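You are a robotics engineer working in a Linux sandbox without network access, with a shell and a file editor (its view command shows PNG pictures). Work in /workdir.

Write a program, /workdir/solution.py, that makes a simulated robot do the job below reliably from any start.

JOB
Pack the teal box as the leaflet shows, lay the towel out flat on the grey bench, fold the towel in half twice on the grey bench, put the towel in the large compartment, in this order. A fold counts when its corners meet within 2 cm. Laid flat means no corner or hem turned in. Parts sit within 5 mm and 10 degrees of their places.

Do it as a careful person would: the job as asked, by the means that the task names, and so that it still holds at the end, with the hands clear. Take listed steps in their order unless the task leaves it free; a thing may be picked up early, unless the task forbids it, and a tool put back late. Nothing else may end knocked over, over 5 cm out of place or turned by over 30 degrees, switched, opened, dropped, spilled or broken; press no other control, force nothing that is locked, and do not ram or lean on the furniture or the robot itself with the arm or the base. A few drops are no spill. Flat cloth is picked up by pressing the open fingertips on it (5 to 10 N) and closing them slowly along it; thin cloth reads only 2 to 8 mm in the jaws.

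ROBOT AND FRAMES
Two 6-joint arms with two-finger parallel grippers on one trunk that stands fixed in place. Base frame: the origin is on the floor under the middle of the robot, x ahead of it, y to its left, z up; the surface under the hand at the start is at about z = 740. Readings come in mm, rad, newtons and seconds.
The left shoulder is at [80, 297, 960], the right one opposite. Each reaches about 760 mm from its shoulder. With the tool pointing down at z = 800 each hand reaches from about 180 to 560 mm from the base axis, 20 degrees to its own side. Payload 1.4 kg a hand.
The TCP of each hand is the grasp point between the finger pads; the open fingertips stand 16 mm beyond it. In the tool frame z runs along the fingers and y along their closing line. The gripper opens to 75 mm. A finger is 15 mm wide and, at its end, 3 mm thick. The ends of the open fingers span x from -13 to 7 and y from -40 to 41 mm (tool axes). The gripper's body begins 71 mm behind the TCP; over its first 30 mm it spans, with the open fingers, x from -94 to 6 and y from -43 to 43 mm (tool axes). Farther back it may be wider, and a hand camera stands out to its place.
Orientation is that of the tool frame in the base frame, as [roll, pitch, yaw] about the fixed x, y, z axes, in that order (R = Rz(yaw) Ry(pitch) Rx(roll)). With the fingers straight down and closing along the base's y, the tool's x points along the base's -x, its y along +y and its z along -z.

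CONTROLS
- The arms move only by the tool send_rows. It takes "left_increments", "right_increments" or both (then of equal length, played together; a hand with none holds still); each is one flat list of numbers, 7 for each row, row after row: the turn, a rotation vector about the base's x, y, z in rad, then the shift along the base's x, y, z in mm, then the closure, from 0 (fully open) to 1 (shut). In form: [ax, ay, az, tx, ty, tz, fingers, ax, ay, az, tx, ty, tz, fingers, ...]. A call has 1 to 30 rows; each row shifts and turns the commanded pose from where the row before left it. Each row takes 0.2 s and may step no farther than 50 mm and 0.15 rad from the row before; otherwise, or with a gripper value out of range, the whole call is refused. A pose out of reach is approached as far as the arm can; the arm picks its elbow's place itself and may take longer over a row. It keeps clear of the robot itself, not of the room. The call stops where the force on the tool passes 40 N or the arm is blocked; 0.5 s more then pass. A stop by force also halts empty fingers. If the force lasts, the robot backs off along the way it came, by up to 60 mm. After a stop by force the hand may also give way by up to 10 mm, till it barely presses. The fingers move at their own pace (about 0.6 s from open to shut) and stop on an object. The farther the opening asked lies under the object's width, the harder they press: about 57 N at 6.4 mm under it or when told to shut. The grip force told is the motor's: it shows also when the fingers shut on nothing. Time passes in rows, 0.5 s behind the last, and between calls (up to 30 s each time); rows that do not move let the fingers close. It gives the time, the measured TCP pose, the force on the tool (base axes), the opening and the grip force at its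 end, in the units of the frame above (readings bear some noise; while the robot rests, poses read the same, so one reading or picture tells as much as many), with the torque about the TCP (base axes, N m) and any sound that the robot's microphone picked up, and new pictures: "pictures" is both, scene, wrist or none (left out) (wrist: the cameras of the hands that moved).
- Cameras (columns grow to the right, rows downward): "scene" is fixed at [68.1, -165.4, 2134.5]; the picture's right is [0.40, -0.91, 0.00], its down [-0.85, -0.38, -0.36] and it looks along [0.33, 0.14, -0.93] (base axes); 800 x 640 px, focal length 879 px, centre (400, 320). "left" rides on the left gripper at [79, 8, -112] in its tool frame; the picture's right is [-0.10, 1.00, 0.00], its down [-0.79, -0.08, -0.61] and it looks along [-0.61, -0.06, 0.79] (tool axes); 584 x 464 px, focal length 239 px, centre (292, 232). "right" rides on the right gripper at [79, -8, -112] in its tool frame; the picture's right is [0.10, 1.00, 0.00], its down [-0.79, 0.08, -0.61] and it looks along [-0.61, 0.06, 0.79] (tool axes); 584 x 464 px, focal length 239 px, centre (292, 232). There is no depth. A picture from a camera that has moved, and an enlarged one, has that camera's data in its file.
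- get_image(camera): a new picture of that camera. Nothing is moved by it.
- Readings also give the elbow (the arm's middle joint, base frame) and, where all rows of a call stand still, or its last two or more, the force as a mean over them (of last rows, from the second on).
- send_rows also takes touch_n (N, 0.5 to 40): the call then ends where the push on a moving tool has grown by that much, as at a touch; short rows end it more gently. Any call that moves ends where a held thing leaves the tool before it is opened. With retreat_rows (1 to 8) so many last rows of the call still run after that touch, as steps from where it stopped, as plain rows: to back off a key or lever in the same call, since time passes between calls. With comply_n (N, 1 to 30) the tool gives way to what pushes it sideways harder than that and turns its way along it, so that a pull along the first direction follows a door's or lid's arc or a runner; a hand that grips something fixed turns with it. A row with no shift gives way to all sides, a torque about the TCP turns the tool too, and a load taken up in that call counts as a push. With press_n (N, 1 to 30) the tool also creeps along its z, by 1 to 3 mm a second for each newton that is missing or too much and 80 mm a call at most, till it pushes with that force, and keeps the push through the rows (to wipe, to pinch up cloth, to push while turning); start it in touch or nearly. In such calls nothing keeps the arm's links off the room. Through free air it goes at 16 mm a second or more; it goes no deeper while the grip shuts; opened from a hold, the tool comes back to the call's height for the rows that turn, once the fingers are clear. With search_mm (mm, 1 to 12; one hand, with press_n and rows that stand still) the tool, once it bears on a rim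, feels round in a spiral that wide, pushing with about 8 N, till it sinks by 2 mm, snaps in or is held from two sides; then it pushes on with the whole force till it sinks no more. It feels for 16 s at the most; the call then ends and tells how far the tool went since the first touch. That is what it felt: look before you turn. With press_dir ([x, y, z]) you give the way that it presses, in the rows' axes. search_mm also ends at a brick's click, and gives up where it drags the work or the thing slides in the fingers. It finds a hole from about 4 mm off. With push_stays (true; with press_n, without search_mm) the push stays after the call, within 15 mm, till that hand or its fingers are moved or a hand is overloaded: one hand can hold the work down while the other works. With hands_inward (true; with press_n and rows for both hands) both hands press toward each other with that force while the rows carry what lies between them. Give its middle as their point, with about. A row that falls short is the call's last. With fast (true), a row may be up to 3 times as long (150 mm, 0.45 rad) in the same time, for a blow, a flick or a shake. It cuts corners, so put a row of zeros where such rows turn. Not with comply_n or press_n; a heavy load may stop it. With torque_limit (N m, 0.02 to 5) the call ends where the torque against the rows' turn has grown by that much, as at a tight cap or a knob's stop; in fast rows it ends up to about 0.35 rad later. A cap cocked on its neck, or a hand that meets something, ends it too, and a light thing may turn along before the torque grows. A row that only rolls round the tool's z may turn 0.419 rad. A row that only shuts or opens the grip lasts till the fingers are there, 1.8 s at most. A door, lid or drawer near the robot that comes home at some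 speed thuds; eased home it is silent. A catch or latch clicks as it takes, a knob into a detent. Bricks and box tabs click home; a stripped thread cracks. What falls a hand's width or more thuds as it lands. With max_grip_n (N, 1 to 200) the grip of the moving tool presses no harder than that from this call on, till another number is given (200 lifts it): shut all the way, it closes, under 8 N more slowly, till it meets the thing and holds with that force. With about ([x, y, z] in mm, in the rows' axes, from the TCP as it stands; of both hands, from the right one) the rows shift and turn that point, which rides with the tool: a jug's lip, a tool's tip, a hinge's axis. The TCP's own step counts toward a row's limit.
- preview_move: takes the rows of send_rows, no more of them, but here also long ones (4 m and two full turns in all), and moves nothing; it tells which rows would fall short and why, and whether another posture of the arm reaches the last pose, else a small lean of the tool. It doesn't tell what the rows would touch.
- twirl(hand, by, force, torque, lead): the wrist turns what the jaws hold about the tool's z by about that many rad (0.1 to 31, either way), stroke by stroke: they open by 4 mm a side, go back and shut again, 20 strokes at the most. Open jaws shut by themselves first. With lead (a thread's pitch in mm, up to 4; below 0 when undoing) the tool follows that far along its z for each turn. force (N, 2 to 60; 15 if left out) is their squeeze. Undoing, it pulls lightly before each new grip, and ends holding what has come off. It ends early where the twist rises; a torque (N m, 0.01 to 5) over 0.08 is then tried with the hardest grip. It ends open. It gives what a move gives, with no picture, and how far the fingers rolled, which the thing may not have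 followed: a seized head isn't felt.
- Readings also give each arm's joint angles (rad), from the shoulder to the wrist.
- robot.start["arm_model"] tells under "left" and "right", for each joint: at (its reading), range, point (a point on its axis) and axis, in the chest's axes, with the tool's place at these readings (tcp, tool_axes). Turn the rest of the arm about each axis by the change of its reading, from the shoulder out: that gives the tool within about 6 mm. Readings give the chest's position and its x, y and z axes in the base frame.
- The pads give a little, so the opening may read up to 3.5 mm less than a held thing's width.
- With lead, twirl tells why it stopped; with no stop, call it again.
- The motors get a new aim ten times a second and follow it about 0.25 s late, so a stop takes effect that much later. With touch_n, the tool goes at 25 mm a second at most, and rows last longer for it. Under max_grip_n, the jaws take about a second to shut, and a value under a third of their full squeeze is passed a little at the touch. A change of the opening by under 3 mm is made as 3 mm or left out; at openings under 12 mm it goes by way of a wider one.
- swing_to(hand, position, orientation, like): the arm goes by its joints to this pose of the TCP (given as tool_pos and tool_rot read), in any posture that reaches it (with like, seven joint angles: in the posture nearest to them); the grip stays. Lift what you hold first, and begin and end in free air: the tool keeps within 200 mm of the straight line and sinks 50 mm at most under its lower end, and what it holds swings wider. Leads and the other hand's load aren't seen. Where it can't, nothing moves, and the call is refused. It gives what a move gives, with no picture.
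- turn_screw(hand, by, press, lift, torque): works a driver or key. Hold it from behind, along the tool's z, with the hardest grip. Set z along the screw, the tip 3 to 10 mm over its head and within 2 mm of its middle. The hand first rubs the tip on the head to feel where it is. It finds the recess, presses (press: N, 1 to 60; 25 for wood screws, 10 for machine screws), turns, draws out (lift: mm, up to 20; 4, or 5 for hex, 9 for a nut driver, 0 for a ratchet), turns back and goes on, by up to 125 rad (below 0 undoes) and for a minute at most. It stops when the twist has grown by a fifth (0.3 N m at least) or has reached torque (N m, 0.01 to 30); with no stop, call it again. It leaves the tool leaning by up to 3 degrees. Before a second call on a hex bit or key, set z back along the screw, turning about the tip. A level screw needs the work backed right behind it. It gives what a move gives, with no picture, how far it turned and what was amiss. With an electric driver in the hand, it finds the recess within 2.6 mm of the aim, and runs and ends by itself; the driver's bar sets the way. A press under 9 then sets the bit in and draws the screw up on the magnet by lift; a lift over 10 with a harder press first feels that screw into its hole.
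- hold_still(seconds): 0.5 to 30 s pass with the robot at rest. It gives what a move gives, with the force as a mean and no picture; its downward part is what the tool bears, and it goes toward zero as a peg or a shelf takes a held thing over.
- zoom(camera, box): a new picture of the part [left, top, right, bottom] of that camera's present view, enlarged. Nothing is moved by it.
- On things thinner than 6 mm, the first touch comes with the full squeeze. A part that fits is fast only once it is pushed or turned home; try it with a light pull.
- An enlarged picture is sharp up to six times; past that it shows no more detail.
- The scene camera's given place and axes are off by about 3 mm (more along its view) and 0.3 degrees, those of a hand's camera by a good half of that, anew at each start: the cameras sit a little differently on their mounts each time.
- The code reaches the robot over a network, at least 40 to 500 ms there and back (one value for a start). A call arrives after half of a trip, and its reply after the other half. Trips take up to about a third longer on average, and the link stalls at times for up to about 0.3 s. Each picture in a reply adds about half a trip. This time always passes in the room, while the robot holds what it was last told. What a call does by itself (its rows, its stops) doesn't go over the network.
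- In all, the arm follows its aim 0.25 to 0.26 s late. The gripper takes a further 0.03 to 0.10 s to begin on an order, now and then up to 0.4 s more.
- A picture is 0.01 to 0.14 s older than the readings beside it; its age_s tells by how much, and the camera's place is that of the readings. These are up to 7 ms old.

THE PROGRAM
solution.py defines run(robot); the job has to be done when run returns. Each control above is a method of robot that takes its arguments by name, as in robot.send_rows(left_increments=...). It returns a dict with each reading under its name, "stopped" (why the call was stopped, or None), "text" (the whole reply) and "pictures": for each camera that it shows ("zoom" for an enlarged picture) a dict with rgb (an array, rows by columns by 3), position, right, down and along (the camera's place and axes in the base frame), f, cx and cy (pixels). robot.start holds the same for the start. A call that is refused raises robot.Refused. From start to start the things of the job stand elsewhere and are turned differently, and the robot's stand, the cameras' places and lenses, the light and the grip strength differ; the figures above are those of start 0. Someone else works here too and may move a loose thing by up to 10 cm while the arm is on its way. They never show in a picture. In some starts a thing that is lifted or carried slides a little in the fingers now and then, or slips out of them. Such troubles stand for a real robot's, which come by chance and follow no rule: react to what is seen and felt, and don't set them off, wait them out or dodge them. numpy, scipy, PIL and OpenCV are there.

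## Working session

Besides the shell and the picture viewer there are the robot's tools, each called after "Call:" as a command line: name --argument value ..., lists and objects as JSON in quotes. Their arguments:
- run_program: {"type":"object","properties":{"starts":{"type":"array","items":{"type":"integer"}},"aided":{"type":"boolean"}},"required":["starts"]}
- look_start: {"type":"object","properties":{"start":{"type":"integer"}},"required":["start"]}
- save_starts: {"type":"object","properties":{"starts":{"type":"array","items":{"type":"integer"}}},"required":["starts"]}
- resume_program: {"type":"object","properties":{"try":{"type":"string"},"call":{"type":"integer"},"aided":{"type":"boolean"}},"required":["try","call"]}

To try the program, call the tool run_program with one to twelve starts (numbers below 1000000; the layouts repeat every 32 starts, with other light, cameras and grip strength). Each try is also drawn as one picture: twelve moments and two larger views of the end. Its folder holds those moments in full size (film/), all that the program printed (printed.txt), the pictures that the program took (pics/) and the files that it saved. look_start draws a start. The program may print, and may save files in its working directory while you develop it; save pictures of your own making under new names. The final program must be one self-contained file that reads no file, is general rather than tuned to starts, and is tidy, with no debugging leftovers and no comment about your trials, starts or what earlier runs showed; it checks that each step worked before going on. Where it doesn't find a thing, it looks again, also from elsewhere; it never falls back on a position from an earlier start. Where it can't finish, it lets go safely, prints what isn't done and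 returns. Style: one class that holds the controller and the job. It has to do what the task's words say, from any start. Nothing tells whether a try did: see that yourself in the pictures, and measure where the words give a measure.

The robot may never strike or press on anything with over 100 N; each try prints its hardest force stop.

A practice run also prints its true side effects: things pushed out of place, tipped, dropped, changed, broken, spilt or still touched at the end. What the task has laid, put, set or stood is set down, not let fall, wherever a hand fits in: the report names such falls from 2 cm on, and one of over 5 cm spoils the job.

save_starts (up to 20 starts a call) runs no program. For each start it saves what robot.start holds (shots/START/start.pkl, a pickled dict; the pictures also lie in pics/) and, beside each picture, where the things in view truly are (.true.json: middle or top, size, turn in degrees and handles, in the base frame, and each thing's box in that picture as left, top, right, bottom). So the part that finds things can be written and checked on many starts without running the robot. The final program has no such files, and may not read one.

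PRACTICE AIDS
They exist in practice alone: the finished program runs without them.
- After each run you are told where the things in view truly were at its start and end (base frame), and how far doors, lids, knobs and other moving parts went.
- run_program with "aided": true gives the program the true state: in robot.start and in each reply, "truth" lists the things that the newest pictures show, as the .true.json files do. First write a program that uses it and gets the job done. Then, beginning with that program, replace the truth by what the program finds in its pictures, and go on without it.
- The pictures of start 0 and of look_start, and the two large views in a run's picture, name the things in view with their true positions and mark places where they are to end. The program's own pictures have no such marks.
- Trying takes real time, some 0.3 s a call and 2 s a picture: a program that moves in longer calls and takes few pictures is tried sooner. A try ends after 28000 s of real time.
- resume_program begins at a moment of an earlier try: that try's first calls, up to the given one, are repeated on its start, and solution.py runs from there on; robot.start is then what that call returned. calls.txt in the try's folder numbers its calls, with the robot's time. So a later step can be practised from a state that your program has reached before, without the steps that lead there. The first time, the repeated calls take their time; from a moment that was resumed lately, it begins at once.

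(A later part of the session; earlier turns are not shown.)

```bash
cd /workdir; cat src/h_towel.py
```

```text
    # ------------------------------------------------------------ handling cloth

    def work_area(self):
        """The free bench beside the box: its near and far limit, the middle y of a lane across it
        and the y at which the towel is laid out and folded."""
        (x, y), left = self.site, self.box.pose[1, 3]
        return Record(near=max(x - 175, PLATE_FRONT + 58), far=x + 215,
                      lane=np.clip(0, y - 465, left - 360), fold=np.clip(-50, y - 510, left - 330))

    def view_from(self, arm, tip):
        """A picture of the hand camera with the fingers pointing down at this place."""
        self.travel({arm.hand: self.hand_pose(arm, tip, 0, 20, upright=10)})
        view = self.hand_view(arm, arm.gains)
        self.csnap(arm)  #dbg
        self.park()
        return view

    def see_towel(self):
        """The towel's shape. A hand camera adds what lies outside the scene camera's picture, and
        takes away what raised cloth seems to cover where that camera looks at a slant."""
        self.park()
        area, corner, size = self.work_area(), np.round(self.site) - (240, 760), (520, 950)
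        view = self.scene_view(rectangle(*(corner + np.divide(size, 2)), 440, 870, BENCH))
        middle, added, bare = np.array([area.near + 150, area.lane, BENCH]), False, False
        if unit(self.scene.pose[:3, 3] - middle)[2] < 0.85:
            arm = self.arms['right' if self.scene.pose[1, 3] > area.lane else 'left']
            above = self.view_from(arm, middle + (-60, 0.3 * arm.base[1], 340))
            bare = bare_bench(above, corner, size)
        outside = out_of_sight(view, corner, size)
        cut = np.argwhere(towel_mask(view, corner, size, LAYER) & outside) + corner
        if len(cut):
            x, y = np.clip(cut.mean(0), (area.near + 20, -250), (area.far - 100, 250))
            above = self.view_from(self.arms[HANDS[int(y < 0)]], (x + 35, y, BENCH + 190))
            added = outside & towel_mask(above, corner, size, LAYER)
        shape = (towel_shape(view, corner, size, added, bare)
                 or self.look_around(lambda other: towel_shape(other, MAP_CORNER, (800, 1500))))
        self.sketch(view, shape)  #dbg
        if shape is None:
            raise Setback('the towel is not in sight')
        return shape

    def sketch(self, view=None, shape=None, tag=''):  #dbg
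        import os, pickle; os.makedirs('ov', exist_ok=True)  #dbg
        corner, size = np.round(self.box.pose[:2, 3]) - (240, 660), (500, 780)  #dbg
        view = view or self.scene_view(rectangle(*(corner + np.divide(size, 2)), *size, BENCH))  #dbg
        im = np.uint8(np.clip(top_view(view, view.image, corner, size, 1.0, 743)[::-1, ::-1, ::-1] * 1.35, 0, 255)).copy()  #dbg
        px = lambda p: (int(size[1] - 1 - p[1] + corner[1]), int(size[0] - 1 - p[0] + corner[0]))  #dbg
        T = next((t for t in self.truth or [] if t['name'] == 'towel'), None)  #dbg
        if shape: cv2.polylines(im, [np.int32([px(c) for c in shape.corners])], True, (255, 255, 0), 1); tag = f'{shape.share:.2f} {shape.size.round()} D{shape.span:.0f}'; self.note('SHAPE', tag, [round(s.miss) for s in sides_of(shape)], round(apex_of(shape)[1]))  #dbg
        for i, c in enumerate(T['own_corners'] if T else []):  #dbg
            u = px(cast(view, project(view, np.array(c)), 743)); cv2.circle(im, u, 3, (0, 255, 0), -1); cv2.putText(im, str(i), u, 0, .7, (0, 255, 0), 2)  #dbg
        if T: self.note('TOWEL', np.int32(T['own_corners']).tolist(), T['lies_open'], T['top_z'])  #dbg
        cv2.putText(im, f"{self.reply['t']:.0f} {tag}", (3, 34), 0, 1.2, (0, 255, 255), 3); cv2.imwrite(f"ov/{self.reply['t']:06.1f}t.jpg", im)  #dbg
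        if shape: pickle.dump({k: v for k, v in vars(self).items() if k not in ('robot', 'reply', 'scene')}, open(f"st_{self.reply['t']:.0f}.pkl", 'wb'))  #dbg

    def hand_pose(self, arm, tip, yaw=None, freedom=0, lean=0.0, upright=45):
        """A pose in reach and clear of the box, with the fingertips at tip.

        Its heading is within freedom degrees of yaw, and the fingers lean to the left by lean.
        """
        tip = np.array(tip, float)
        yaw = heading(tip - arm.base) if yaw is None else yaw
        most = np.interp(tip[2], (BENCH + 10, BENCH + 90), (55, 100))
        turns, tilts = np.array(list(itertools.product(range(-freedom, freedom + 1, 10),
                                                       np.arange(-20, most, 5)))).T
        tools = np.array([level_pose(*tip, yaw + turn * DEG) @ pose(turn=rotation((lean, 0, 0)))
                          @ tool_pose((0, 0, 0), 0, tilt * DEG) @ pose(-TIP)
                          for turn, tilt in zip(turns, tilts)])
        q = joints_for(arm, tools)
        room = slack(arm, q) / DEG
        points = hand_points(50) @ tools[:, :3, :3].transpose(0, 2, 1) + tools[:, None, :3, 3]
        heights = heights_at(self.obstacles, points)
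        heights[points[..., 0] < PLATE_FRONT + 15] = PLATE_TOP + 10
        touching = ((heights > BENCH + 10) & (points[..., 2] < heights + 8)).any(1)
        cost = ((turns / 30) ** 2 + (tilts / upright) ** 2 + 2 * (q[:, 4] - np.pi / 2) ** 2
                + (q[:, 5] / 2) ** 2 + np.maximum(12 - room, 0) ** 2 / 12 + 15 * touching
                + 100 * (room < 2))
        if cost.min() > 100:
            raise Setback(f'the {arm.hand} hand does not reach the towel there')
        return tools[cost.argmin()]

    def tip(self, arm):
        return transform(self.tool(arm), TIP)

    def carry(self, ways, step=20.0):
        """Take the hands that hold cloth through their lists of poses, in step with each other."""
        paths = {hand: [] for hand in ways}
        tools = [[self.tool(self.arms[hand]), *way] for hand, way in ways.items()]
        for legs in zip(*(zip(way, way[1:]) for way in tools)):
            count = max(len(line(start @ pose(TIP), end @ pose(TIP), step)) for start, end in legs)
            for hand, leg in zip(ways, legs):
                paths[hand] += tip_line(self.arms[hand], *leg, count)
        self.move(paths)
        self.note('carried', *[np.r_[self.tip(self.arms[h]), self.tip(self.arms[h]) - transform(w[-1], TIP), self.arms[h].width].round(1) for h, w in ways.items()])  #dbg
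        if any(self.arms[hand].width < THINNEST for hand in ways):
            raise Setback('the towel slipped out of the fingers')

    def corner_seen(self, arm, guess, outward, thickness=LAYER):
        """Where the hand camera sees the corner near guess that sticks out in these directions.

        One direction gives the very tip; two give the point where the two edges meet.
        """
        outward, corner = np.array(outward), np.round(guess) - 60
        view = self.hand_view(arm, arm.gains)
        points = np.argwhere(towel_mask(view, corner, (121, 121), thickness)) + corner
        points = points[np.linalg.norm(points - guess, axis=1) < 60]
        if len(points) <= 80:
            raise Setback('the towel is not where it was')
        found = points[(points @ outward.sum(0)).argsort()[-4:]].mean(0)
        if len(outward) == 2:
            if np.linalg.norm(found - guess) > 50:
                raise Setback('the towel is not where it was')
            near = points[np.linalg.norm(points - found, axis=1) < 25]
            found = np.percentile(near @ outward.T, 99, axis=0) @ outward
        self.note('corner', arm.hand, found, found - guess)  #dbg
        return found

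    def press(self, hands, openings, slide=(0, 0)):
        """Press the fingertips down and slide the hands while the fingers take the openings."""
        step = np.divide(slide, len(openings))
        rows = [value for opening in openings for value in (0, 0, 0, *step, 0, 1 - opening / OPEN)]
        self.read(self.robot.send_rows(**{hand + '_increments': rows for hand in hands},
                                       press_n=PINCH_FORCE, press_dir=[0, 0, -1], max_grip_n=200))
        self.note('press', *[np.r_[self.tip(self.arms[h]), self.arms[h].width, self.reply[h + '_ft_force'][2]].round(1) for h in hands], self.reply['stopped'])  #dbg

    def pinch(self, tools, thickness=LAYER, slide=(0, 0)):
        """Press the open fingers on the cloth and shut them; returns where they first touched."""
        arms = [self.arms[hand] for hand in tools]
        for arm in arms:
            above = shifted(tools[arm.hand], UP * (thickness + 6))
            self.approach(arm, above, 3.0, TIP, tries=2)
            if np.linalg.norm(gap(above, self.tool(arm))[3:5]) > 10:
                raise Setback(f'the {arm.hand} hand does not get to the towel')
        for _ in range(3):
            self.press(tools, [arms[0].opening] * 8)
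            if min(self.reply[hand + '_ft_force'][2] for hand in tools) > 0.7 * PINCH_FORCE:
                break
        touches = [self.tip(arm)[:2] for arm in arms]
        self.press(tools, [*np.linspace(arms[0].opening, 0, 8)[1:], 0], slide)
        if self.reply['stopped']:
            self.press(tools, [0, 0])
        for arm in arms:
            arm.opening = 0.0
            self.anchor(arm)
        if min(arm.width for arm in arms) < THINNEST:
            self.misses += 1
            raise Setback('the fingers did not catch the towel')
        return touches

    def take_corners(self, grips, opening, thickness=LAYER):
        """Pinch the towel at corners. A grip has the corner, its outward directions, the shift
        from it to the fingertips, the heading and how far that may be missed."""
        tools = {}
        for hand, (corner, _, shift, yaw, freedom) in grips.items():
            arm = self.arms[hand]
            arm.opening = opening
            tools[hand] = self.hand_pose(arm, (*(corner + shift), BENCH + 3), yaw, freedom)
        self.travel({hand: shifted(tool, UP * 55) for hand, tool in tools.items()})
        for hand, (corner, outward, *_) in grips.items():
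            seen = self.corner_seen(self.arms[hand], corner, outward, thickness)
            tools[hand] = shifted(tools[hand], np.r_[seen - corner, 0])
        self.pinch(tools, thickness)

    def take_tips(self, tips):
        """Scoop up all layers at these tips, given by hand; after a miss, farther in."""
        depth, grips = (26, 38)[self.misses % 2], {}
        for hand, tip in tips.items():
            yaw = lined_up(tip.inward, heading(tip.point - self.arms[hand].base[:2]))
            grips[hand] = (tip.point, [-tip.inward], depth * tip.inward, yaw, 90)
        self.take_corners(grips, 64.0)

    def take_hem(self, side, freedom=0):
        """Pinch both ends of a hem, closing along it; returns the span that draws it taut."""
        along = unit(side.ends[0] - side.ends[1])
        grips = {hand: (end, [-side.inward, sign * along], 4 * side.inward - 15 * sign * along,
                        lined_up(side.inward, 0), freedom)
                 for (hand, sign), end in zip(SIDES.items(), side.ends)}
        self.take_corners(grips, 46.0)
        return np.linalg.norm(np.subtract(*map(self.tip, self.arms.values()))) + 24

    def take_middle(self, arm, shape):
        """Pinch the towel anywhere, for want of a tip that can be got at."""
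        spot = shape.points[np.linalg.norm(shape.points - shape.centre, axis=1).argmin()]
        tool, arm.opening = self.hand_pose(arm, (*spot, BENCH + 3), None, 90), 70.0
        self.travel({arm.hand: shifted(tool, UP * 75)})
        self.pinch({arm.hand: tool}, 40)

    def hem_way(self, span, y, places, turns=(0, 0), freedom=0):
        """Poses for both hands that hold a hem across the bench at these places (x, z)."""
        return {hand: [self.hand_pose(self.arms[hand], (x, y + sign * span / 2, z), turn,
                                      max(freedom, 10 * (z > BENCH + 200))) for x, z in places]
                for (hand, sign), turn in zip(SIDES.items(), turns)}

    def lift_hem(self, span, y, x, turns=(0, 0), freedom=0):
        """Lift what both hands hold until it hangs free, above the place (x, y)."""
        start = np.mean([self.tip(arm)[0] for arm in self.arms.values()])
        places = [((start + x) / 2, BENCH + 220), (x, BENCH + 320)]
        ways = self.hem_way(span, y, places, turns, freedom)
        self.carry({hand: [shifted(self.tool(self.arms[hand]), UP * 45), *way]
                    for hand, way in ways.items()}, 25)

    def hem_turns(self):
        """The hands' headings once the line between them is turned to run across the bench."""
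        turn = heading(np.subtract(*map(self.tip, self.arms.values()))) - np.pi / 2
        return [wrap(heading(-self.tool(arm)[:, 0]) - turn) for arm in self.arms.values()]

    def release(self, hands, opening=36.0):
        self.set_fingers({hand: opening for hand in hands}, 2)
        tools = {hand: self.tool(self.arms[hand]) for hand in hands}
        self.move({hand: line(tool, shifted(tool, lift_of(tool)), 12)
                   for hand, tool in tools.items()})

    def drop_towel(self):
        """Free the hands; what they still hold is first lowered to the bench."""
        area = self.work_area()
        holding = [arm for arm in self.arms.values() if arm.opening == 0 and arm.width > THINNEST
                   and self.tip(arm)[2] > BENCH + 45]
        with contextlib.suppress(Setback):
            ways = {}
            for arm in holding:
                x, y, z = self.tip(arm)
                x = np.clip(x, area.near + 80, area.far - 130)
                y = np.clip(y, area.lane - 190, area.lane + 190)
                if len(holding) == 1 and z > BENCH + 160:
                    y = area.lane
                ways[arm.hand] = [self.hand_pose(arm, (x, y, height), None, 90)
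                                  for height in (z, BENCH + 30)]
            if ways:
                self.carry(ways)
        shut = [hand for hand, arm in self.arms.items() if arm.opening == 0]
        with contextlib.suppress(Setback):
            self.release(shut or HANDS, 50.0)

    # ------------------------------------------------------------ laying out and folding

    def draw_out(self, shape):
        """Hang the towel from one tip and draw it across the bench: its far end is a corner."""
        area = self.work_area()
        away = shape.centre if self.last_grip is None else self.last_grip
        tip = tip_at(shape, shape.outline[np.linalg.norm(shape.outline - away, axis=1).argmax()])
        self.tries['tip'] += 1
        awkward = self.tries['tip'] > 3 or self.in_box(tip.point) or self.in_box(shape.centre)
        hand = 'left' if (shape.centre if awkward else tip.point)[1] > area.lane / 2 else 'right'
        arm, sign, x = self.arms[hand], SIDES[hand], area.near + 120
        self.folds = self.last_grip = None
        if awkward:
            self.tries['tip'] = 0
            self.take_middle(arm, shape)
        else:
            self.take_tips({hand: tip})
        self.tries.clear()
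        reach = np.sqrt(HIGH_REACH ** 2 - (x - arm.base[0]) ** 2)
        start = area.lane - sign * min(235, reach - abs(arm.base[1] - area.lane))
        end, here = area.lane + sign * 215, self.tip(arm)
        places = [(*here[:2], BENCH + 110), (*(here[:2] + shape.centre) / 2, BENCH + 300)]
        places += [(x, start + share * (end - start), BENCH + z) for share, z in (
            (0.02, 440), (0.02, 412), (0.27, 365), (0.6, 220), (0.88, 60), (1, 10))]
        way = [self.hand_pose(arm, place, None, 20) for place in places]
        self.carry({hand: way[:3]}, 28)
        self.carry({hand: way[3:]}, 25)
        self.last_grip = self.tip(arm)[:2]
        self.release([hand], 50.0)

    def take_pair(self, shape, points):
        points = sorted(points, key=lambda point: -point[1])
        self.take_tips({hand: tip_at(shape, point) for hand, point in zip(HANDS, points)})

    def lay_triangle(self, shape):
        """Stretch the towel between two opposite corners and lay it down folded along that line."""
        area = self.work_area()
        self.take_pair(shape, shape.ends)
        turns, x, span = self.hem_turns(), area.near + 50, 378
        self.lift_hem(span, area.lane, x + 20, turns, 60)
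        self.carry(self.hem_way(span, area.lane, [(x, BENCH + 230), (x + 135, BENCH + 90),
                                                  (x + 235, BENCH + 12)], turns, 60))
        self.release(HANDS)

    def lay_open(self, span, inward, freedom, comb=False):
        """Lift the towel by the hem that is held and lay it down, drawing it over the bench.

        To comb it, it is first drawn the other way, face down, so that a flap on top falls open.
        """
        area, turns = self.work_area(), self.hem_turns()
        nearest = max(area.near - 45, PLATE_FRONT + 60)
        ways = [(min(area.far - 5, HIGH_REACH), area.near + 12),
                (nearest, min(nearest + 360, area.far - 5))]
        if left_of(inward) @ np.subtract(*map(self.tip, self.arms.values()))[:2] < 0:
            ways.reverse()
        laying, combing = ([(start + share * (end - start), BENCH + z) for share, z in LAYING]
                           for start, end in ways)
        places = combing[:7] + [(combing[8][0], BENCH + 150)] + laying if comb else laying
        self.lift_hem(span, area.fold, places[0][0], turns, freedom)
        while getattr(self, 'stepwise', 0) and len(places) > 2: self.sketch(tag='way'); self.carry(self.hem_way(span, area.fold, places[1:2], turns, freedom), 18); places = places[1:]  #dbg
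        self.carry(self.hem_way(span, area.fold, places[1:], turns, freedom), 18)
        self.release(HANDS)

    def open_triangle(self, shape, apex):
        """Take a side of the triangle by its very edge, so as to catch one layer at the apex."""
        sides = [side_between(shape, end, apex) for end in shape.ends]
        sides.sort(key=lambda side: abs(side.length - TOWEL) - 100 * abs(side.inward[0]))
        side = sides[self.tries['triangle'] % 2 if abs(sides[1].inward[0]) > 0.55 else 0]
        self.tries['triangle'] += 1
        span = self.take_hem(side, 20)
        if self.arms[HANDS[np.linalg.norm(side.ends - apex, axis=1).argmin()]].width > TWO_LAYERS:
            raise Setback('the fingers caught two layers')
        self.lay_open(span, side.inward, 20, comb=True)

    def spread_out(self, shape):
        """Take the towel one step nearer to lying flat."""
        apex, height = apex_of(shape)
        tries, mostly_open = self.tries, shape.share > 0.68
        stretched = shape.span > 375 and not mostly_open
        if mostly_open and tries['open'] < 5:
            wanted = (-1, 1)[tries['open'] % 3 == 1]
            side = min((side for side in sides_of(shape) if abs(side.inward[0]) > 0.6),
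                       key=lambda side: side.miss - 14 * wanted * side.inward[0])
            tries['open'] += 1
            self.note('ACT', 'open%d%s' % (np.sign(side.inward[0]), 'p' * int(side.miss >= 22)))  #dbg
            if side.miss < 22:
                self.lay_open(self.take_hem(side, 20), side.inward, 20, comb=shape.share < 0.8)
            else:
                self.take_pair(shape, side.ends)
                self.lay_open(264, side.inward, 180, comb=shape.share < 0.8)
        elif stretched and height > 160 and tries['triangle'] < 2:
            self.note('ACT', 'tri')  #dbg
            self.open_triangle(shape, apex)
        elif (stretched and np.ptp(shape.ends[:, 1]) > 200 and tries['diagonal'] < 2
              and tries['triangle'] < 2):
            tries['diagonal'] += 1
            self.note('ACT', 'diag')  #dbg
            self.lay_triangle(shape)
        else:
            self.note('ACT', 'draw')  #dbg
            self.draw_out(shape)

    def margins(self, corners, level):
        """How far lower layers stick out from under the top one, as the hand cameras see it.

        Each hand has a corner and the two directions that lead into the cloth from it.
        """
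        tools, found = {}, []
        for hand, (corner, axes) in corners.items():
            self.arms[hand].opening = OPEN
            spot = (*(corner + np.dot((55, -45), axes)), BENCH + 75)
            tools[hand] = self.hand_pose(self.arms[hand], spot, heading(axes[0]), 20, upright=10)
        self.travel(tools)
        for hand, (corner, axes) in corners.items():
            view = self.hand_view(self.arms[hand], self.arms[hand].gains)
            found.append(layer_margins(view, corner, np.array(axes), level))
            import pickle; pickle.dump((view, corner, *axes, self.folds, next((t['own_corners'] for t in self.truth or [] if t['name'] == 'towel'), None), level), open(f"ly_{self.reply['t']:.0f}{hand[0]}.pkl", 'wb')); self.note('MARGIN', hand, found[-1].max(0), np.linalg.norm(found[-1], axis=1).max())  #dbg
        return np.vstack(found)

    def fold_once(self, shape):
        """Lay the far half down away from the robot, and bring the held hem back over it."""
        area = self.work_area()
        span = self.take_hem(max(sides_of(shape), key=lambda side: side.inward[0]))
        x, y = max(area.near - 60, PLATE_FRONT + 55), area.fold
        self.lift_hem(span, y, x)
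        places = [(x + ahead, BENCH + z) for ahead, z in (
            (10, 305), (60, 272), (125, 232), (215, 175), (300, 90), (235, 95), (180, 74))]
        self.carry(self.hem_way(span, y, places), 15)
        corners = [self.corner_seen(self.arms[hand], np.array([x + 110, y + sign * TOWEL / 2]),
                                    [(-1, 0), (0, sign)]) for hand, sign in SIDES.items()]
        middle, along = np.mean(corners, 0) - (0, 2), unit(corners[0] - corners[1])
        inward = -left_of(along)
        if abs(np.linalg.norm(corners[0] - corners[1]) - TOWEL) > 25:
            raise Setback('the lower half of the towel does not lie flat')
        self.carry({hand: [self.hand_pose(self.arms[hand], (*(
            middle + sign * along * (span / 2 - 5) + ahead * inward), BENCH + z), heading(inward))
            for ahead, z in ((47, 52), (10, 38), (6, 20))] for hand, sign in SIDES.items()}, 6)
        self.release(HANDS, 30.0)
        ends = {hand: (corner, (inward, -sign * along))
                for (hand, sign), corner in zip(SIDES.items(), corners)}
        if not corners_meet(self.margins(ends, BENCH + 2 * LAYER)):
            raise Setback('the corners of the first fold do not meet')

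    def take_edge(self, arm, side, layers, opening, depth):
        """Pinch all layers in the middle of a side, with the outer finger on the bench.

        Returns where the inner finger came down: along the side from its near end, and inward.
        """
        near, far = sorted(side.ends, key=lambda end: end[0])
        along, thickness = unit(far - near), layers * LAYER
        arm.opening = opening
        lookout = self.hand_pose(arm, (*(near + 40 * along), BENCH + 75), heading(along), 40)
        self.travel({arm.hand: lookout})
        corner = self.corner_seen(arm, near, [-along, -side.inward], thickness)
        spot = corner + (side.length / 2 - 3) * along + (depth - opening / 2) * side.inward
        lean = np.sign(left_of(along) @ side.inward) * (4 + 1.5 * layers) * DEG
        tool = self.hand_pose(arm, (*spot, BENCH + 3), heading(along), 0, lean, 25)
        self.glide(arm, shifted(tool, UP * 50))
        slide = side.inward * (34 - 4 * layers)
        touch = self.pinch({arm.hand: tool}, thickness + 4, slide)[0] - corner
        return touch @ along, touch @ side.inward + opening / 2

    def fold_twice(self, shape):
        """Turn the left end of the folded towel over onto its right end."""
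        arm = self.arms['right']
        ends = sorted(sides_of(shape), key=lambda side: side.length)[:2]
        left, right = sorted(ends, key=lambda side: side.inward[1])
        inward, along = left.inward, left_of(left.inward)
        aside, depth = self.take_edge(arm, left, 2, 48.0, 38.0)
        self.note('material', aside, depth)  #dbg
        start, corner = self.tip(arm)[:2], min(right.ends, key=lambda end: end[0])
        offset = (aside + 4) * along - (1.5 * depth - 15) * inward

        def arc(places):
            way = corner + offset - start
            return {arm.hand: [self.hand_pose(arm, (*(start + share * way), BENCH + z),
                                              heading(along), 0, lean * DEG, 12)
                               for share, z, lean in places]}

        self.carry(arc([(0.07, 32, 0), (0.3, 75, 7), (0.5, 90, 15), (0.78, 75, 22)]), 12)
        corner = self.corner_seen(arm, corner, [-along, inward], 2 * LAYER)
        self.carry(arc([(0.92, 55, 25), (1, 38, 25)]), 8)
        self.release([arm.hand], 40.0)
        outer = self.corner_seen(arm, corner, [-along, inward], 2 * LAYER)
        self.note('OUTER', (outer - corner) @ along, (outer - corner) @ inward)  #dbg
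        margins = self.margins({arm.hand: (outer, (along, -inward))}, BENCH + 20)
        aside = max(margins[:, 0].max(), (corner - outer) @ along + 3)
        beyond = (outer - corner) @ inward
        hidden_corners = [(aside, beyond + 2), (aside, margins[:, 1].max() - max(beyond, 0) + 3)]
        if not corners_meet(np.vstack([margins, hidden_corners])):
            raise Setback('the corners of the second fold do not meet')

    def stow(self, shape):
        """Draw the folded towel by its spine over the box's wall into the large compartment.

        All layers trail taut behind the fingers, so they stay in line.
        """
        arm = self.arms['left']
        side = min(sides_of(shape), key=lambda side: side.inward[1])
        aside, depth = self.take_edge(arm, side, 4, 50.0, 38.0)
        self.note('material', aside, depth)  #dbg
        here, yaw = self.tip(arm), heading(left_of(side.inward))
        way = [self.hand_pose(arm, here + (*(ahead * side.inward), z), yaw)
               for ahead, z in ((0, 35), (-20, 75))]
        end = self.box.pose @ pose((LARGE_X + aside + 5 - side.length / 2, 0, FLOOR))
        way += [self.hand_pose(arm, transform(end, (0, y, z)), heading(end[:, 0]), 0, 0, 15)
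                for y, z in ((-190, 95), (-90, 105), (-30, 95), (15, 65), (38, 42), (52, 26))]
        self.carry({arm.hand: way[:4]}, 10)
        self.carry({arm.hand: way[4:]}, 10)
        self.csnap(arm)  #dbg
        self.release([arm.hand], 44.0)

    def csnap(self, arm):  #dbg
        cv2.imwrite(f"ov/{self.reply['t']:06.1f}{arm.hand[0]}z.jpg", cv2.convertScaleAbs(self.robot.get_image(camera=arm.hand)['pictures'][arm.hand]['rgb'][::-1, ::-1, ::-1], alpha=1.3))  #dbg

    def in_box(self, point):
        local = transform(np.linalg.inv(self.box.pose), (*point, BENCH))
        return (np.abs(local[:2]) < np.array(BOX_SIZE[:2]) / 2).all()

    def is_stowed(self, shape):
        """Whether the towel lies within the walls of the large compartment, still neatly folded."""
        local = transform(np.linalg.inv(self.box.pose), np.c_[shape.corners, np.zeros(4)])
        self.note('STOWED?', local[:, :2].T - [[LARGE_X], [0]])  #dbg
        if (np.abs(local[:, :2] - (LARGE_X, 0)).max() > BOX_SIZE[1] / 2
                or not 120 < shape.size[0] <= shape.size[1] < FOLDED_SIZES[2][1][1]):
            return False
        side = max(sides_of(shape), key=lambda side: side.inward[1])
        near, far = sorted(side.ends, key=lambda end: end[0])
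        axes = (unit(far - near), side.inward)
        margins = self.margins({'left': (near, axes)}, BENCH + FLOOR + 20)
        self.park()
        return corners_meet(margins)

    def see_obstacles(self):
        self.survey()
        self.obstacles = grown(height_map(self.known(), np.zeros(MAP_SHAPE), slope=60), 8)

    def towel_step(self, shape):
        """Take the step that is due by the looks of the towel; returns whether none is left."""
        if self.folds in (2, 3):
            self.see_obstacles()
        if is_folded(shape, 0) and shape.share > 0.95 - 0.005 * self.tries['open']:
            self.folds = 0
        elif self.folds == 3 and self.is_stowed(shape):
            return True
        elif self.folds not in (1, 2) or not is_folded(shape, self.folds):
            self.folds = None
        self.tries[self.folds] += 1
        self.note('STEP', self.folds, dict(self.tries))  #dbg
        if self.in_box(shape.centre) or self.folds is not None and self.tries[self.folds] > 3:
            self.draw_out(shape)
        elif self.folds is None:
            self.spread_out(shape)
        else:
            (self.fold_once, self.fold_twice, self.stow)[self.folds](shape)
            self.folds += 1
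        return False

    def do_towel(self):
        self.see_obstacles()
        while self.reply['t'] < PATIENCE:
            try:
                if self.towel_step(self.see_towel()):
                    return
            except Setback as setback:
                print(setback)
                self.note('SETBACK', setback)  #dbg
                self.drop_towel()
        raise Setback('the towel does not lie folded in the box')

    # ------------------------------------------------------------ the whole job

    def work(self):
        steps = [('packing the box', self.pack), ('folding and stowing the towel', self.do_towel),
                 ('the last check of the box', self.pack)]
        try:
            for arm in self.arms.values():
                self.anchor(arm)
            while steps:
                steps[0][1]()
                steps.pop(0)
            print('Done: the box is packed and the folded towel lies in it.')
        except (Setback, self.robot.Refused) as reason:
            print(f"Not done: {', '.join(name for name, _ in steps)} ({reason}).")
            with contextlib.suppress(Setback, self.robot.Refused):
                for arm in self.arms.values():
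                    self.put_back(arm)
                self.park()
```

View /workdir/runs/066_start80/film.png

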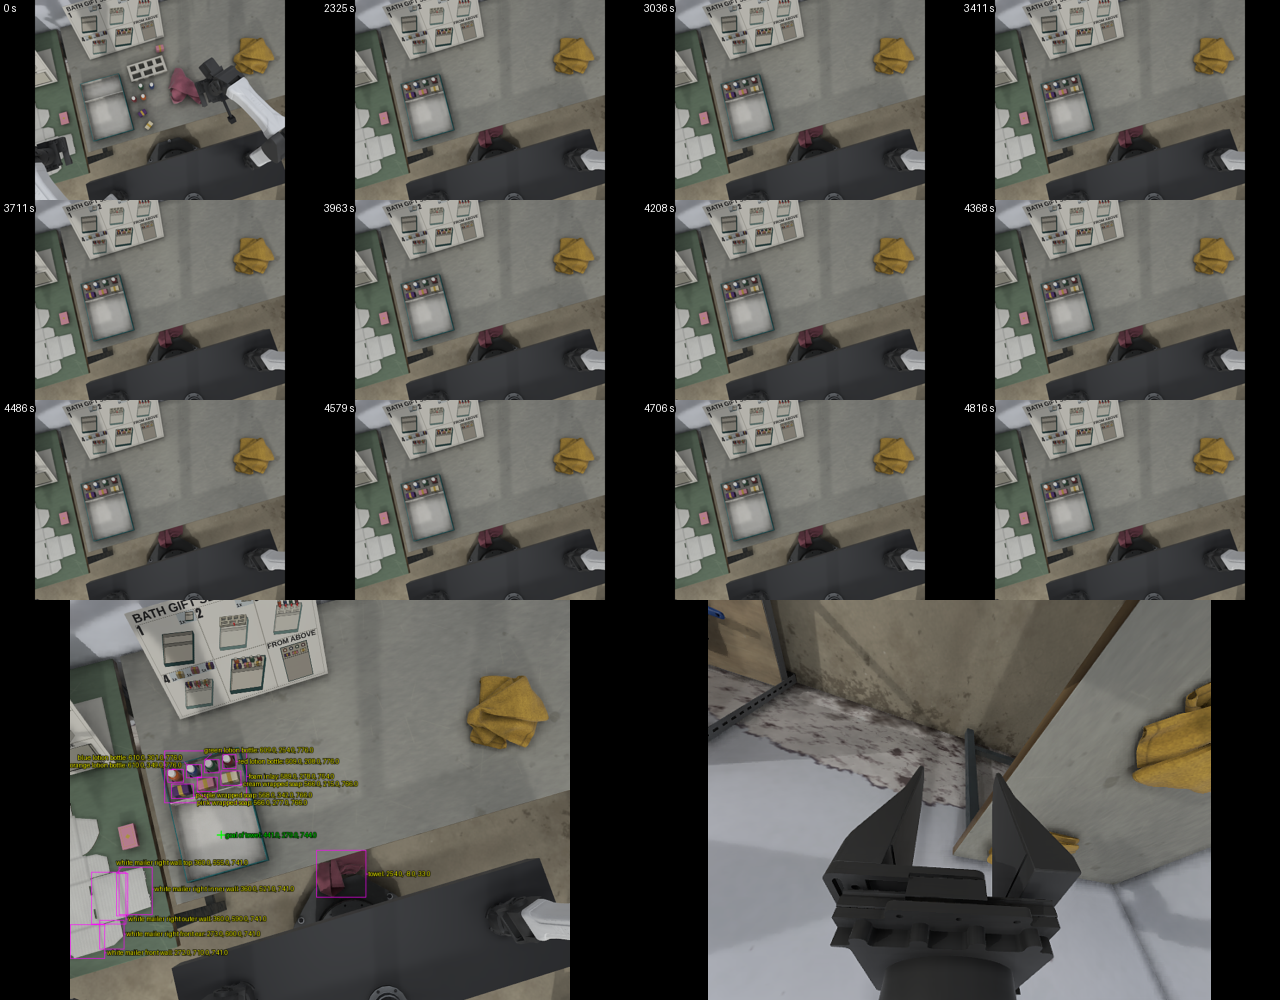

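```bash
cd /workdir; ls runs/066_start80; ls runs/066_start80/pics | wc -l; ls runs/066_start80/pics | head -150 | tr '\n' ' '; head -c 1500 runs/066_start80/calls.txt; cat src/a_head.py src/d_cloth.py
```

```text
calls.txt
film
film.png
pics
printed.txt
solution.py
972
000_left.json 000_left.png 000_right.json 000_right.png 000_scene.json 000_scene.png 007_scene.json 007_scene.png 008_zoom.json 008_zoom.png 009_scene.json 009_scene.png 010_zoom.json 010_zoom.png 013_left.json 013_left.png 016_left.json 016_left.png 019_left.json 019_left.png 022_left.json 022_left.png 025_left.json 025_left.png 029_zoom.json 029_zoom.png 032_right.json 032_right.png 035_right.json 035_right.png 038_right.json 038_right.png 040_right.json 040_right.png 043_right.json 043_right.png 048_zoom.json 048_zoom.png 052_left.json 052_left.png 057_left.json 057_left.png 060_left.json 060_left.png 064_left.json 064_left.png 082_left.json 082_left.png 085_left.json 085_left.png 089_zoom.json 089_zoom.png 092_left.json 092_left.png 095_left.json 095_left.png 1000_scene.json 1000_scene.png 1003_right.json 1003_right.png 100_left.json 100_left.png 1010_zoom.json 1010_zoom.png 1011_scene.json 1011_scene.png 1014_right.json 1014_right.png 1021_zoom.json 1021_zoom.png 1022_scene.json 1022_scene.png 1025_right.json 1025_right.png 1032_zoom.json 1032_zoom.png 1033_scene.json 1033_scene.png 1045_zoom.json 1045_zoom.png 1046_scene.json 1046_scene.png 1049_right.json 1049_right.png 104_left.json 104_left.png 1059_zoom.json 1059_zoom.png 1060_scene.json 1060_scene.png 1063_right.json 1063_right.png 106_left.json 106_left.png 1070_zoom.json 1070_zoom.png 1071_scene.json 1071_scene.png 1074_right.json 1074_right.png 1081_zoom.json 1081_zoom.png 1082_scene.json 1082_scene.png 1094_zoom.json 1094_zoom.png 1095_scene.json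 1095_scene.png 1098_right.json 1098_right.png 1108_zoom.json 1108_zoom.png 1109_scene.json 1109_scene.png 1112_right.json 1112_right.png 1122_zoom.json 1122_zoom.png 1123_scene.json 1123_scene.png 1126_right.json 1126_right.png 1136_zoom.json 1136_zoom.png 1137_scene.json 1137_scene.png 113_left.json 113_left.png 1149_zoom.json 1149_zoom.png 1150_scene.json 1150_scene.png 1153_right.json 1153_right.png 115_left.json 115_left.png 1163_zoom.json 1163_zoom.png 1164_scene.json 1164_scene.png 1167_right.json 1167_right.png 1177_zoom.json 1177_zoom.png 1178_scene.json 1178_scene.png 1181_right.json 1181_right.png 1191_zoom.json 1191_zoom.png 1 1.4 s swing_to
2 2.3 s swing_to
3 6.5 s send_rows
4 7.4 s swing_to
5 8.4 s swing_to
6 8.6 s get_image
7 9.1 s zoom
8 9.4 s get_image
9 9.8 s zoom
10 21.6 s send_rows
11 21.8 s get_image
12 30.3 s send_rows
13 30.5 s get_image
14 35.4 s send_rows
15 35.6 s get_image
16 40.9 s send_rows
17 41.1 s get_image
18 46.3 s send_rows
19 46.5 s get_image
20 50.7 s send_rows
21 51.7 s swing_to
22 51.9 s zoom
23 58.1 s send_rows
24 58.4 s get_image
25 65.2 s send_rows
26 65.4 s get_image
27 71.8 s send_rows
28 72.0 s get_image
29 76.3 s send_rows
30 76.5 s get_image
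31 80.2 s send_rows
32 80.3 s get_image
33 87.3 s send_rows
34 88.7 s send_rows
35 89.6 s swing_to
36 89.8 s zoom
37 90.5 s preview_move
38 96.8 s send_rows
39 97.0 s get_image
40 99.9 s send_rows
41 100.8 s send_rows
42 102.1 s send_rows
43 102.3 s get_image
44 104.5 s send_rows
45 107.2 s send_rows
46 107.4 s get_image
47 110.0 s send_rows
48 113.5 s send_rows
49 113.7 s get_image
50 115.7 s send_rows
51 117.2 s send_rows
52 118.5 s send_rows
53 119.4 s send_rows
54 120.6 s send_rows
55 121.7 s send_rows
56 122.8 s send_rows
57 124.3 s send_rows
58 125.9 s send_rows
59 127.2 s send_rows
60 128.5 s send_rows
61 130.1 s send_rows
62 131.6 s send_rows
63 133.1 s send_rows
64 133.3 s get_image
65 135.1 s send_rows
66 137.6 s send_rows
67 137.8 s get_image
68 142.8 s send_rows
69 143.8 s swing_to
70 144.0 s zoom
71 144.6 s preview_move
72 149.7 s send_rows
73 149.9 s get_image
74 152.5 s send_rows
75 152.7 s get_image
76 154.9 """Pack the bath gift box, then lay out, fold and stow the towel.

Lengths are in mm and angles in rad. A pose is a 4 x 4 matrix in the base frame, as the scene
camera sees it. The arms' readings are corrected with what the hand cameras see of the box.
"""
import collections
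import contextlib
import itertools
from types import SimpleNamespace as Record

import cv2
import numpy as np

P = {}  #dbg
DEG = np.pi / 180
UP = np.array([0.0, 0.0, 1.0])
HANDS, SIDES = ('left', 'right'), {'left': 1, 'right': -1}
BENCH = 740.0

# The robot.
OPEN, GRIP_FORCE = 75.0, {'inlay': 22.0, 'bottle': 35.0, 'soap': 35.0}
FRICTION_LAG = np.array([0.3, 1.25, 0.9, 0.85, 0.85, 0.75]) * DEG
JOINT_GIVE = np.array([0.4, 0.07, 0.04, 0.04, 0.2, 0.15])
GIVE_RANGE = np.array([0.35, 3.0, 3.0, 3.0, 0.9, 0.9]) * DEG
STEADY = np.array([0.05, 0.06, 0.07, 0.1, 0.12, 0.2]) * DEG
PLATE_FRONT, PLATE_SIDE, PLATE_BOTTOM, PLATE_TOP = 157.0, 432.0, 795.0, 856.0
FINGER_OUTLINE = [(7, 16, 3), (-7, 16, 3), (7, 4, 5), (-13, 4, 5), (7, -10, 8), (-21, -10, 8),
                  (7, -25, 11), (-31, -25, 11), (7, -40, 14), (-45, -40, 14), (7, -55, 18),
                  (-66, -55, 18)]
HOVER, TRAVEL_HEIGHT, SPARE, HIGH_REACH = 70.0, 885.0, 14.0, 670.0
TIP = np.array([0.0, 0.0, 16.0])
# How far off the joint readings, the arm's base and the hand camera's mount may be.
ARM_DOUBT = np.r_[np.array([0.7, 0.7, 1.0, 3.0, 3.0, 3.0]) * DEG, 8, 8, 6, 1.7, 1.7, 1.7]

# The map of the bench.
MAP_CORNER, MAP_CELL, MAP_SHAPE = np.array([60.0, -750.0]), 2.5, (320, 600)

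# The gift set. In the box's and the inlay's frame x points to the far wall and y to the left.
BOX_SIZE, WALL, FLOOR = (302.0, 206.0, 36.0), 3.0, 4.0
DIVIDER_X, SMALL_X, LARGE_X = 53.5, 101.5, -48.0
SIZES = {'inlay': (90.0, 197.0, 20.0), 'bottle': (26.0, 26.0, 64.0), 'soap': (24.0, 42.0, 44.0)}
BAND = 4.5
HOLE_SIZES = {'bottle': (29.0, 29.0), 'soap': (27.0, 45.0)}
LEAFLET = {
    'red': ('bottle', 21.5, -70.5),
    'green': ('bottle', 21.5, -23.5),
    'blue': ('bottle', 21.5, 23.5),
    'orange': ('bottle', 21.5, 70.5),
    'cream': ('soap', -21.5, -63.0),
    'pink': ('soap', -21.5, 0.0),
    'purple': ('soap', -21.5, 63.0),
}
# Colours as log(red / green), log(blue / green), once the picture is white-balanced.
COLOURS = {
    'red': (0.68, 0.08), 'green': (-0.46, -0.24), 'blue': (-0.24, 0.47), 'orange': (0.58, -0.5),
    'cream': (0.065, -0.16), 'pink': (0.4, 0.15), 'purple': (0.41, 0.68), 'gold': (0.17, -0.7),
    'teal': (-0.8, 0.05), 'towel': (0.49, 0.21),
}

# The towel: its side, one layer's thickness, what it reads in the jaws, the push to pinch it.
TOWEL, LAYER, THINNEST, TWO_LAYERS, PINCH_FORCE = 300.0, 6.0, 1.5, 6.8, 7.0
# How far apart the corners of a fold may look, and the time at which the towel is given up.
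CORNER_GAP, PATIENCE = 19.5, 4800.0
# Laying it down by a hem: the share of the way gone, and the hem's height.
LAYING = [(0.0, 320), (0.02, 295), (0.1, 262), (0.2, 228), (0.4, 165), (0.63, 95), (0.8, 45),
          (0.9, 22), (1.0, 11)]
# Flat, folded once and twice: least and most size, and how far a corner may be from square.
FOLDED_SIZES = [((291, 291), (312, 312), 13), ((138, 288), (161, 316), 18),
                ((135, 135), (168, 168), 24)]


# ---------------------------------------------------------------- the towel's shape

def left_of(direction):
    return np.array([-direction[1], direction[0]])


def largest_patch(mask):
    count, labels, stats, _ = cv2.connectedComponentsWithStats(mask)
    return labels == (1 + stats[1:, 4].argmax() if count > 1 else -1)


def towel_mask(view, corner, size, thickness, added=False):
    """The largest patch of towel on a map with 1 mm cells, less what its thickness adds."""
    like = likeness(view, 'towel')
    seen = np.minimum(*[top_view(view, like, corner, size, 1.0, BENCH + z) for z in (1, thickness)])
    seen = np.uint8((seen > 0.4) | added)
    return largest_patch(cv2.morphologyEx(seen, cv2.MORPH_CLOSE, np.ones((5, 5))))


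def out_of_sight(view, corner, size):
    """The cells of such a map that lie at or beyond the picture's border."""
    inside = top_view(view, np.ones(view.image.shape[:2], np.float32), corner, size, 1.0, BENCH)
    return cv2.erode(inside, np.ones((21, 21))) < 0.5


def bare_bench(view, corner, size):
    """The cells of such a map that a hand camera sees to be well clear of the towel."""
    bare = np.float32((likeness(view, 'towel') < 0.2) & (view.image.mean(2) > 60))
    for frame, centre, half in view.riders:
        pixels = project(view, transform(view.pose @ frame, block_corners(centre, half)))
        cv2.fillConvexPoly(bare, cv2.convexHull(np.int32(pixels)), 0)
    return top_view(view, cv2.erode(bare, np.ones((9, 9))), corner, size, 1.0, BENCH + 3) > 0.5


def towel_shape(view, corner, size, added=False, bare=False):
    """What a picture shows of the towel: its points, its outline and the rectangle around it."""
    mask = towel_mask(view, corner, size, LAYER, added) & np.logical_not(bare)
    if mask.sum() < 0.07 * TOWEL ** 2 or mask.sum() > mask[2:-2, 2:-2].sum():
        return None
    thickness = min(LAYER * TOWEL ** 2 / mask.sum(), 4 * LAYER)
    slab = mask & towel_mask(view, corner, size, thickness, added)
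    points = np.argwhere(mask) + corner
    outline = max(cv2.findContours(np.uint8(mask), cv2.RETR_EXTERNAL, cv2.CHAIN_APPROX_NONE)[0],
                  key=len)[:, 0, ::-1] + corner
    spans = np.linalg.norm(outline[::3, None] - outline[::3], axis=2)
    ends = outline[::3][list(np.unravel_index(spans.argmax(), spans.shape))]
    corners = cv2.boxPoints(cv2.minAreaRect(np.float32(np.argwhere(slab) + corner))).astype(float)
    return Record(points=points, outline=outline, centre=points.mean(0), ends=ends, corners=corners,
                  share=slab.sum() / TOWEL ** 2, span=spans.max(),
                  size=np.sort(np.linalg.norm(corners[:2] - corners[1:3], axis=1)))


def side_between(shape, a, b):
    """A side of the towel: its left and right end, and by how much the cloth misses them."""
    across, ends = left_of(unit(b - a)), np.array([a, b] if a[1] > b[1] else [b, a])
    misses = [np.linalg.norm(shape.outline - end, axis=1).min() for end in ends]
    return Record(ends=ends, length=np.linalg.norm(b - a), miss=max(misses),
                  inward=across * np.sign(across @ (shape.centre - a)))


def sides_of(shape):
    """The sides of the rectangle around the towel."""
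    return [side_between(shape, shape.corners[i - 1], shape.corners[i]) for i in range(4)]


def is_folded(shape, times):
    """Whether the towel lies neatly, folded so many times."""
    least, most, miss = FOLDED_SIZES[times]
    return (np.all((least <= shape.size) & (shape.size <= most))
            and max(side.miss for side in sides_of(shape)) < miss
            and shape.share * TOWEL ** 2 > 0.86 * shape.size.prod())


def tip_at(shape, point):
    """The tip of cloth next to a point, and the direction that leads into it."""
    point = shape.outline[np.linalg.norm(shape.outline - point, axis=1).argmin()]
    near = shape.points[np.linalg.norm(shape.points - point, axis=1) < 45]
    return Record(point=point, inward=unit(near.mean(0) - point))


def apex_of(shape):
    """The outline's farthest point from the line between its ends, and how far that is."""
    heights = np.abs((shape.outline - shape.ends[0]) @ left_of(unit(shape.ends[1] - shape.ends[0])))
    return shape.outline[heights.argmax()], heights.max()


def layer_margins(view, corner, axes, level):
    """How far the cloth at a corner lies beyond the top layer, against each of the inward axes.

    The top layer is the largest patch of even shade: the edge of every layer shows as a dark line.
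    """
    cells = np.moveaxis(np.indices((90, 125)), 0, -1) - 25
    pixels = project(view, np.dstack([corner + cells @ axes, np.full(cells.shape[:2], level)]))
    cloth = sample(likeness(view, 'towel'), pixels) > 0.4
    shade = cv2.GaussianBlur(np.log(sample(view.image.mean(2), pixels) + 4), (0, 0), 0.9)
    even = np.uint8(cloth & (np.hypot(*np.gradient(shade)) < 0.033))
    top = cells[largest_patch(cv2.morphologyEx(even, cv2.MORPH_OPEN, np.ones((5, 5))))]
    if len(top) < 300:
        return np.full((1, 2), TOWEL)
    tip = top[top.sum(1) < top.sum(1).min() + 10].min(0) - (3, 5)
    return np.maximum(tip - cells[cloth & (cells < tip + 16).all(2)], 0)


def corners_meet(offsets):
    return np.linalg.norm(offsets, axis=1).max() < CORNER_GAP
```

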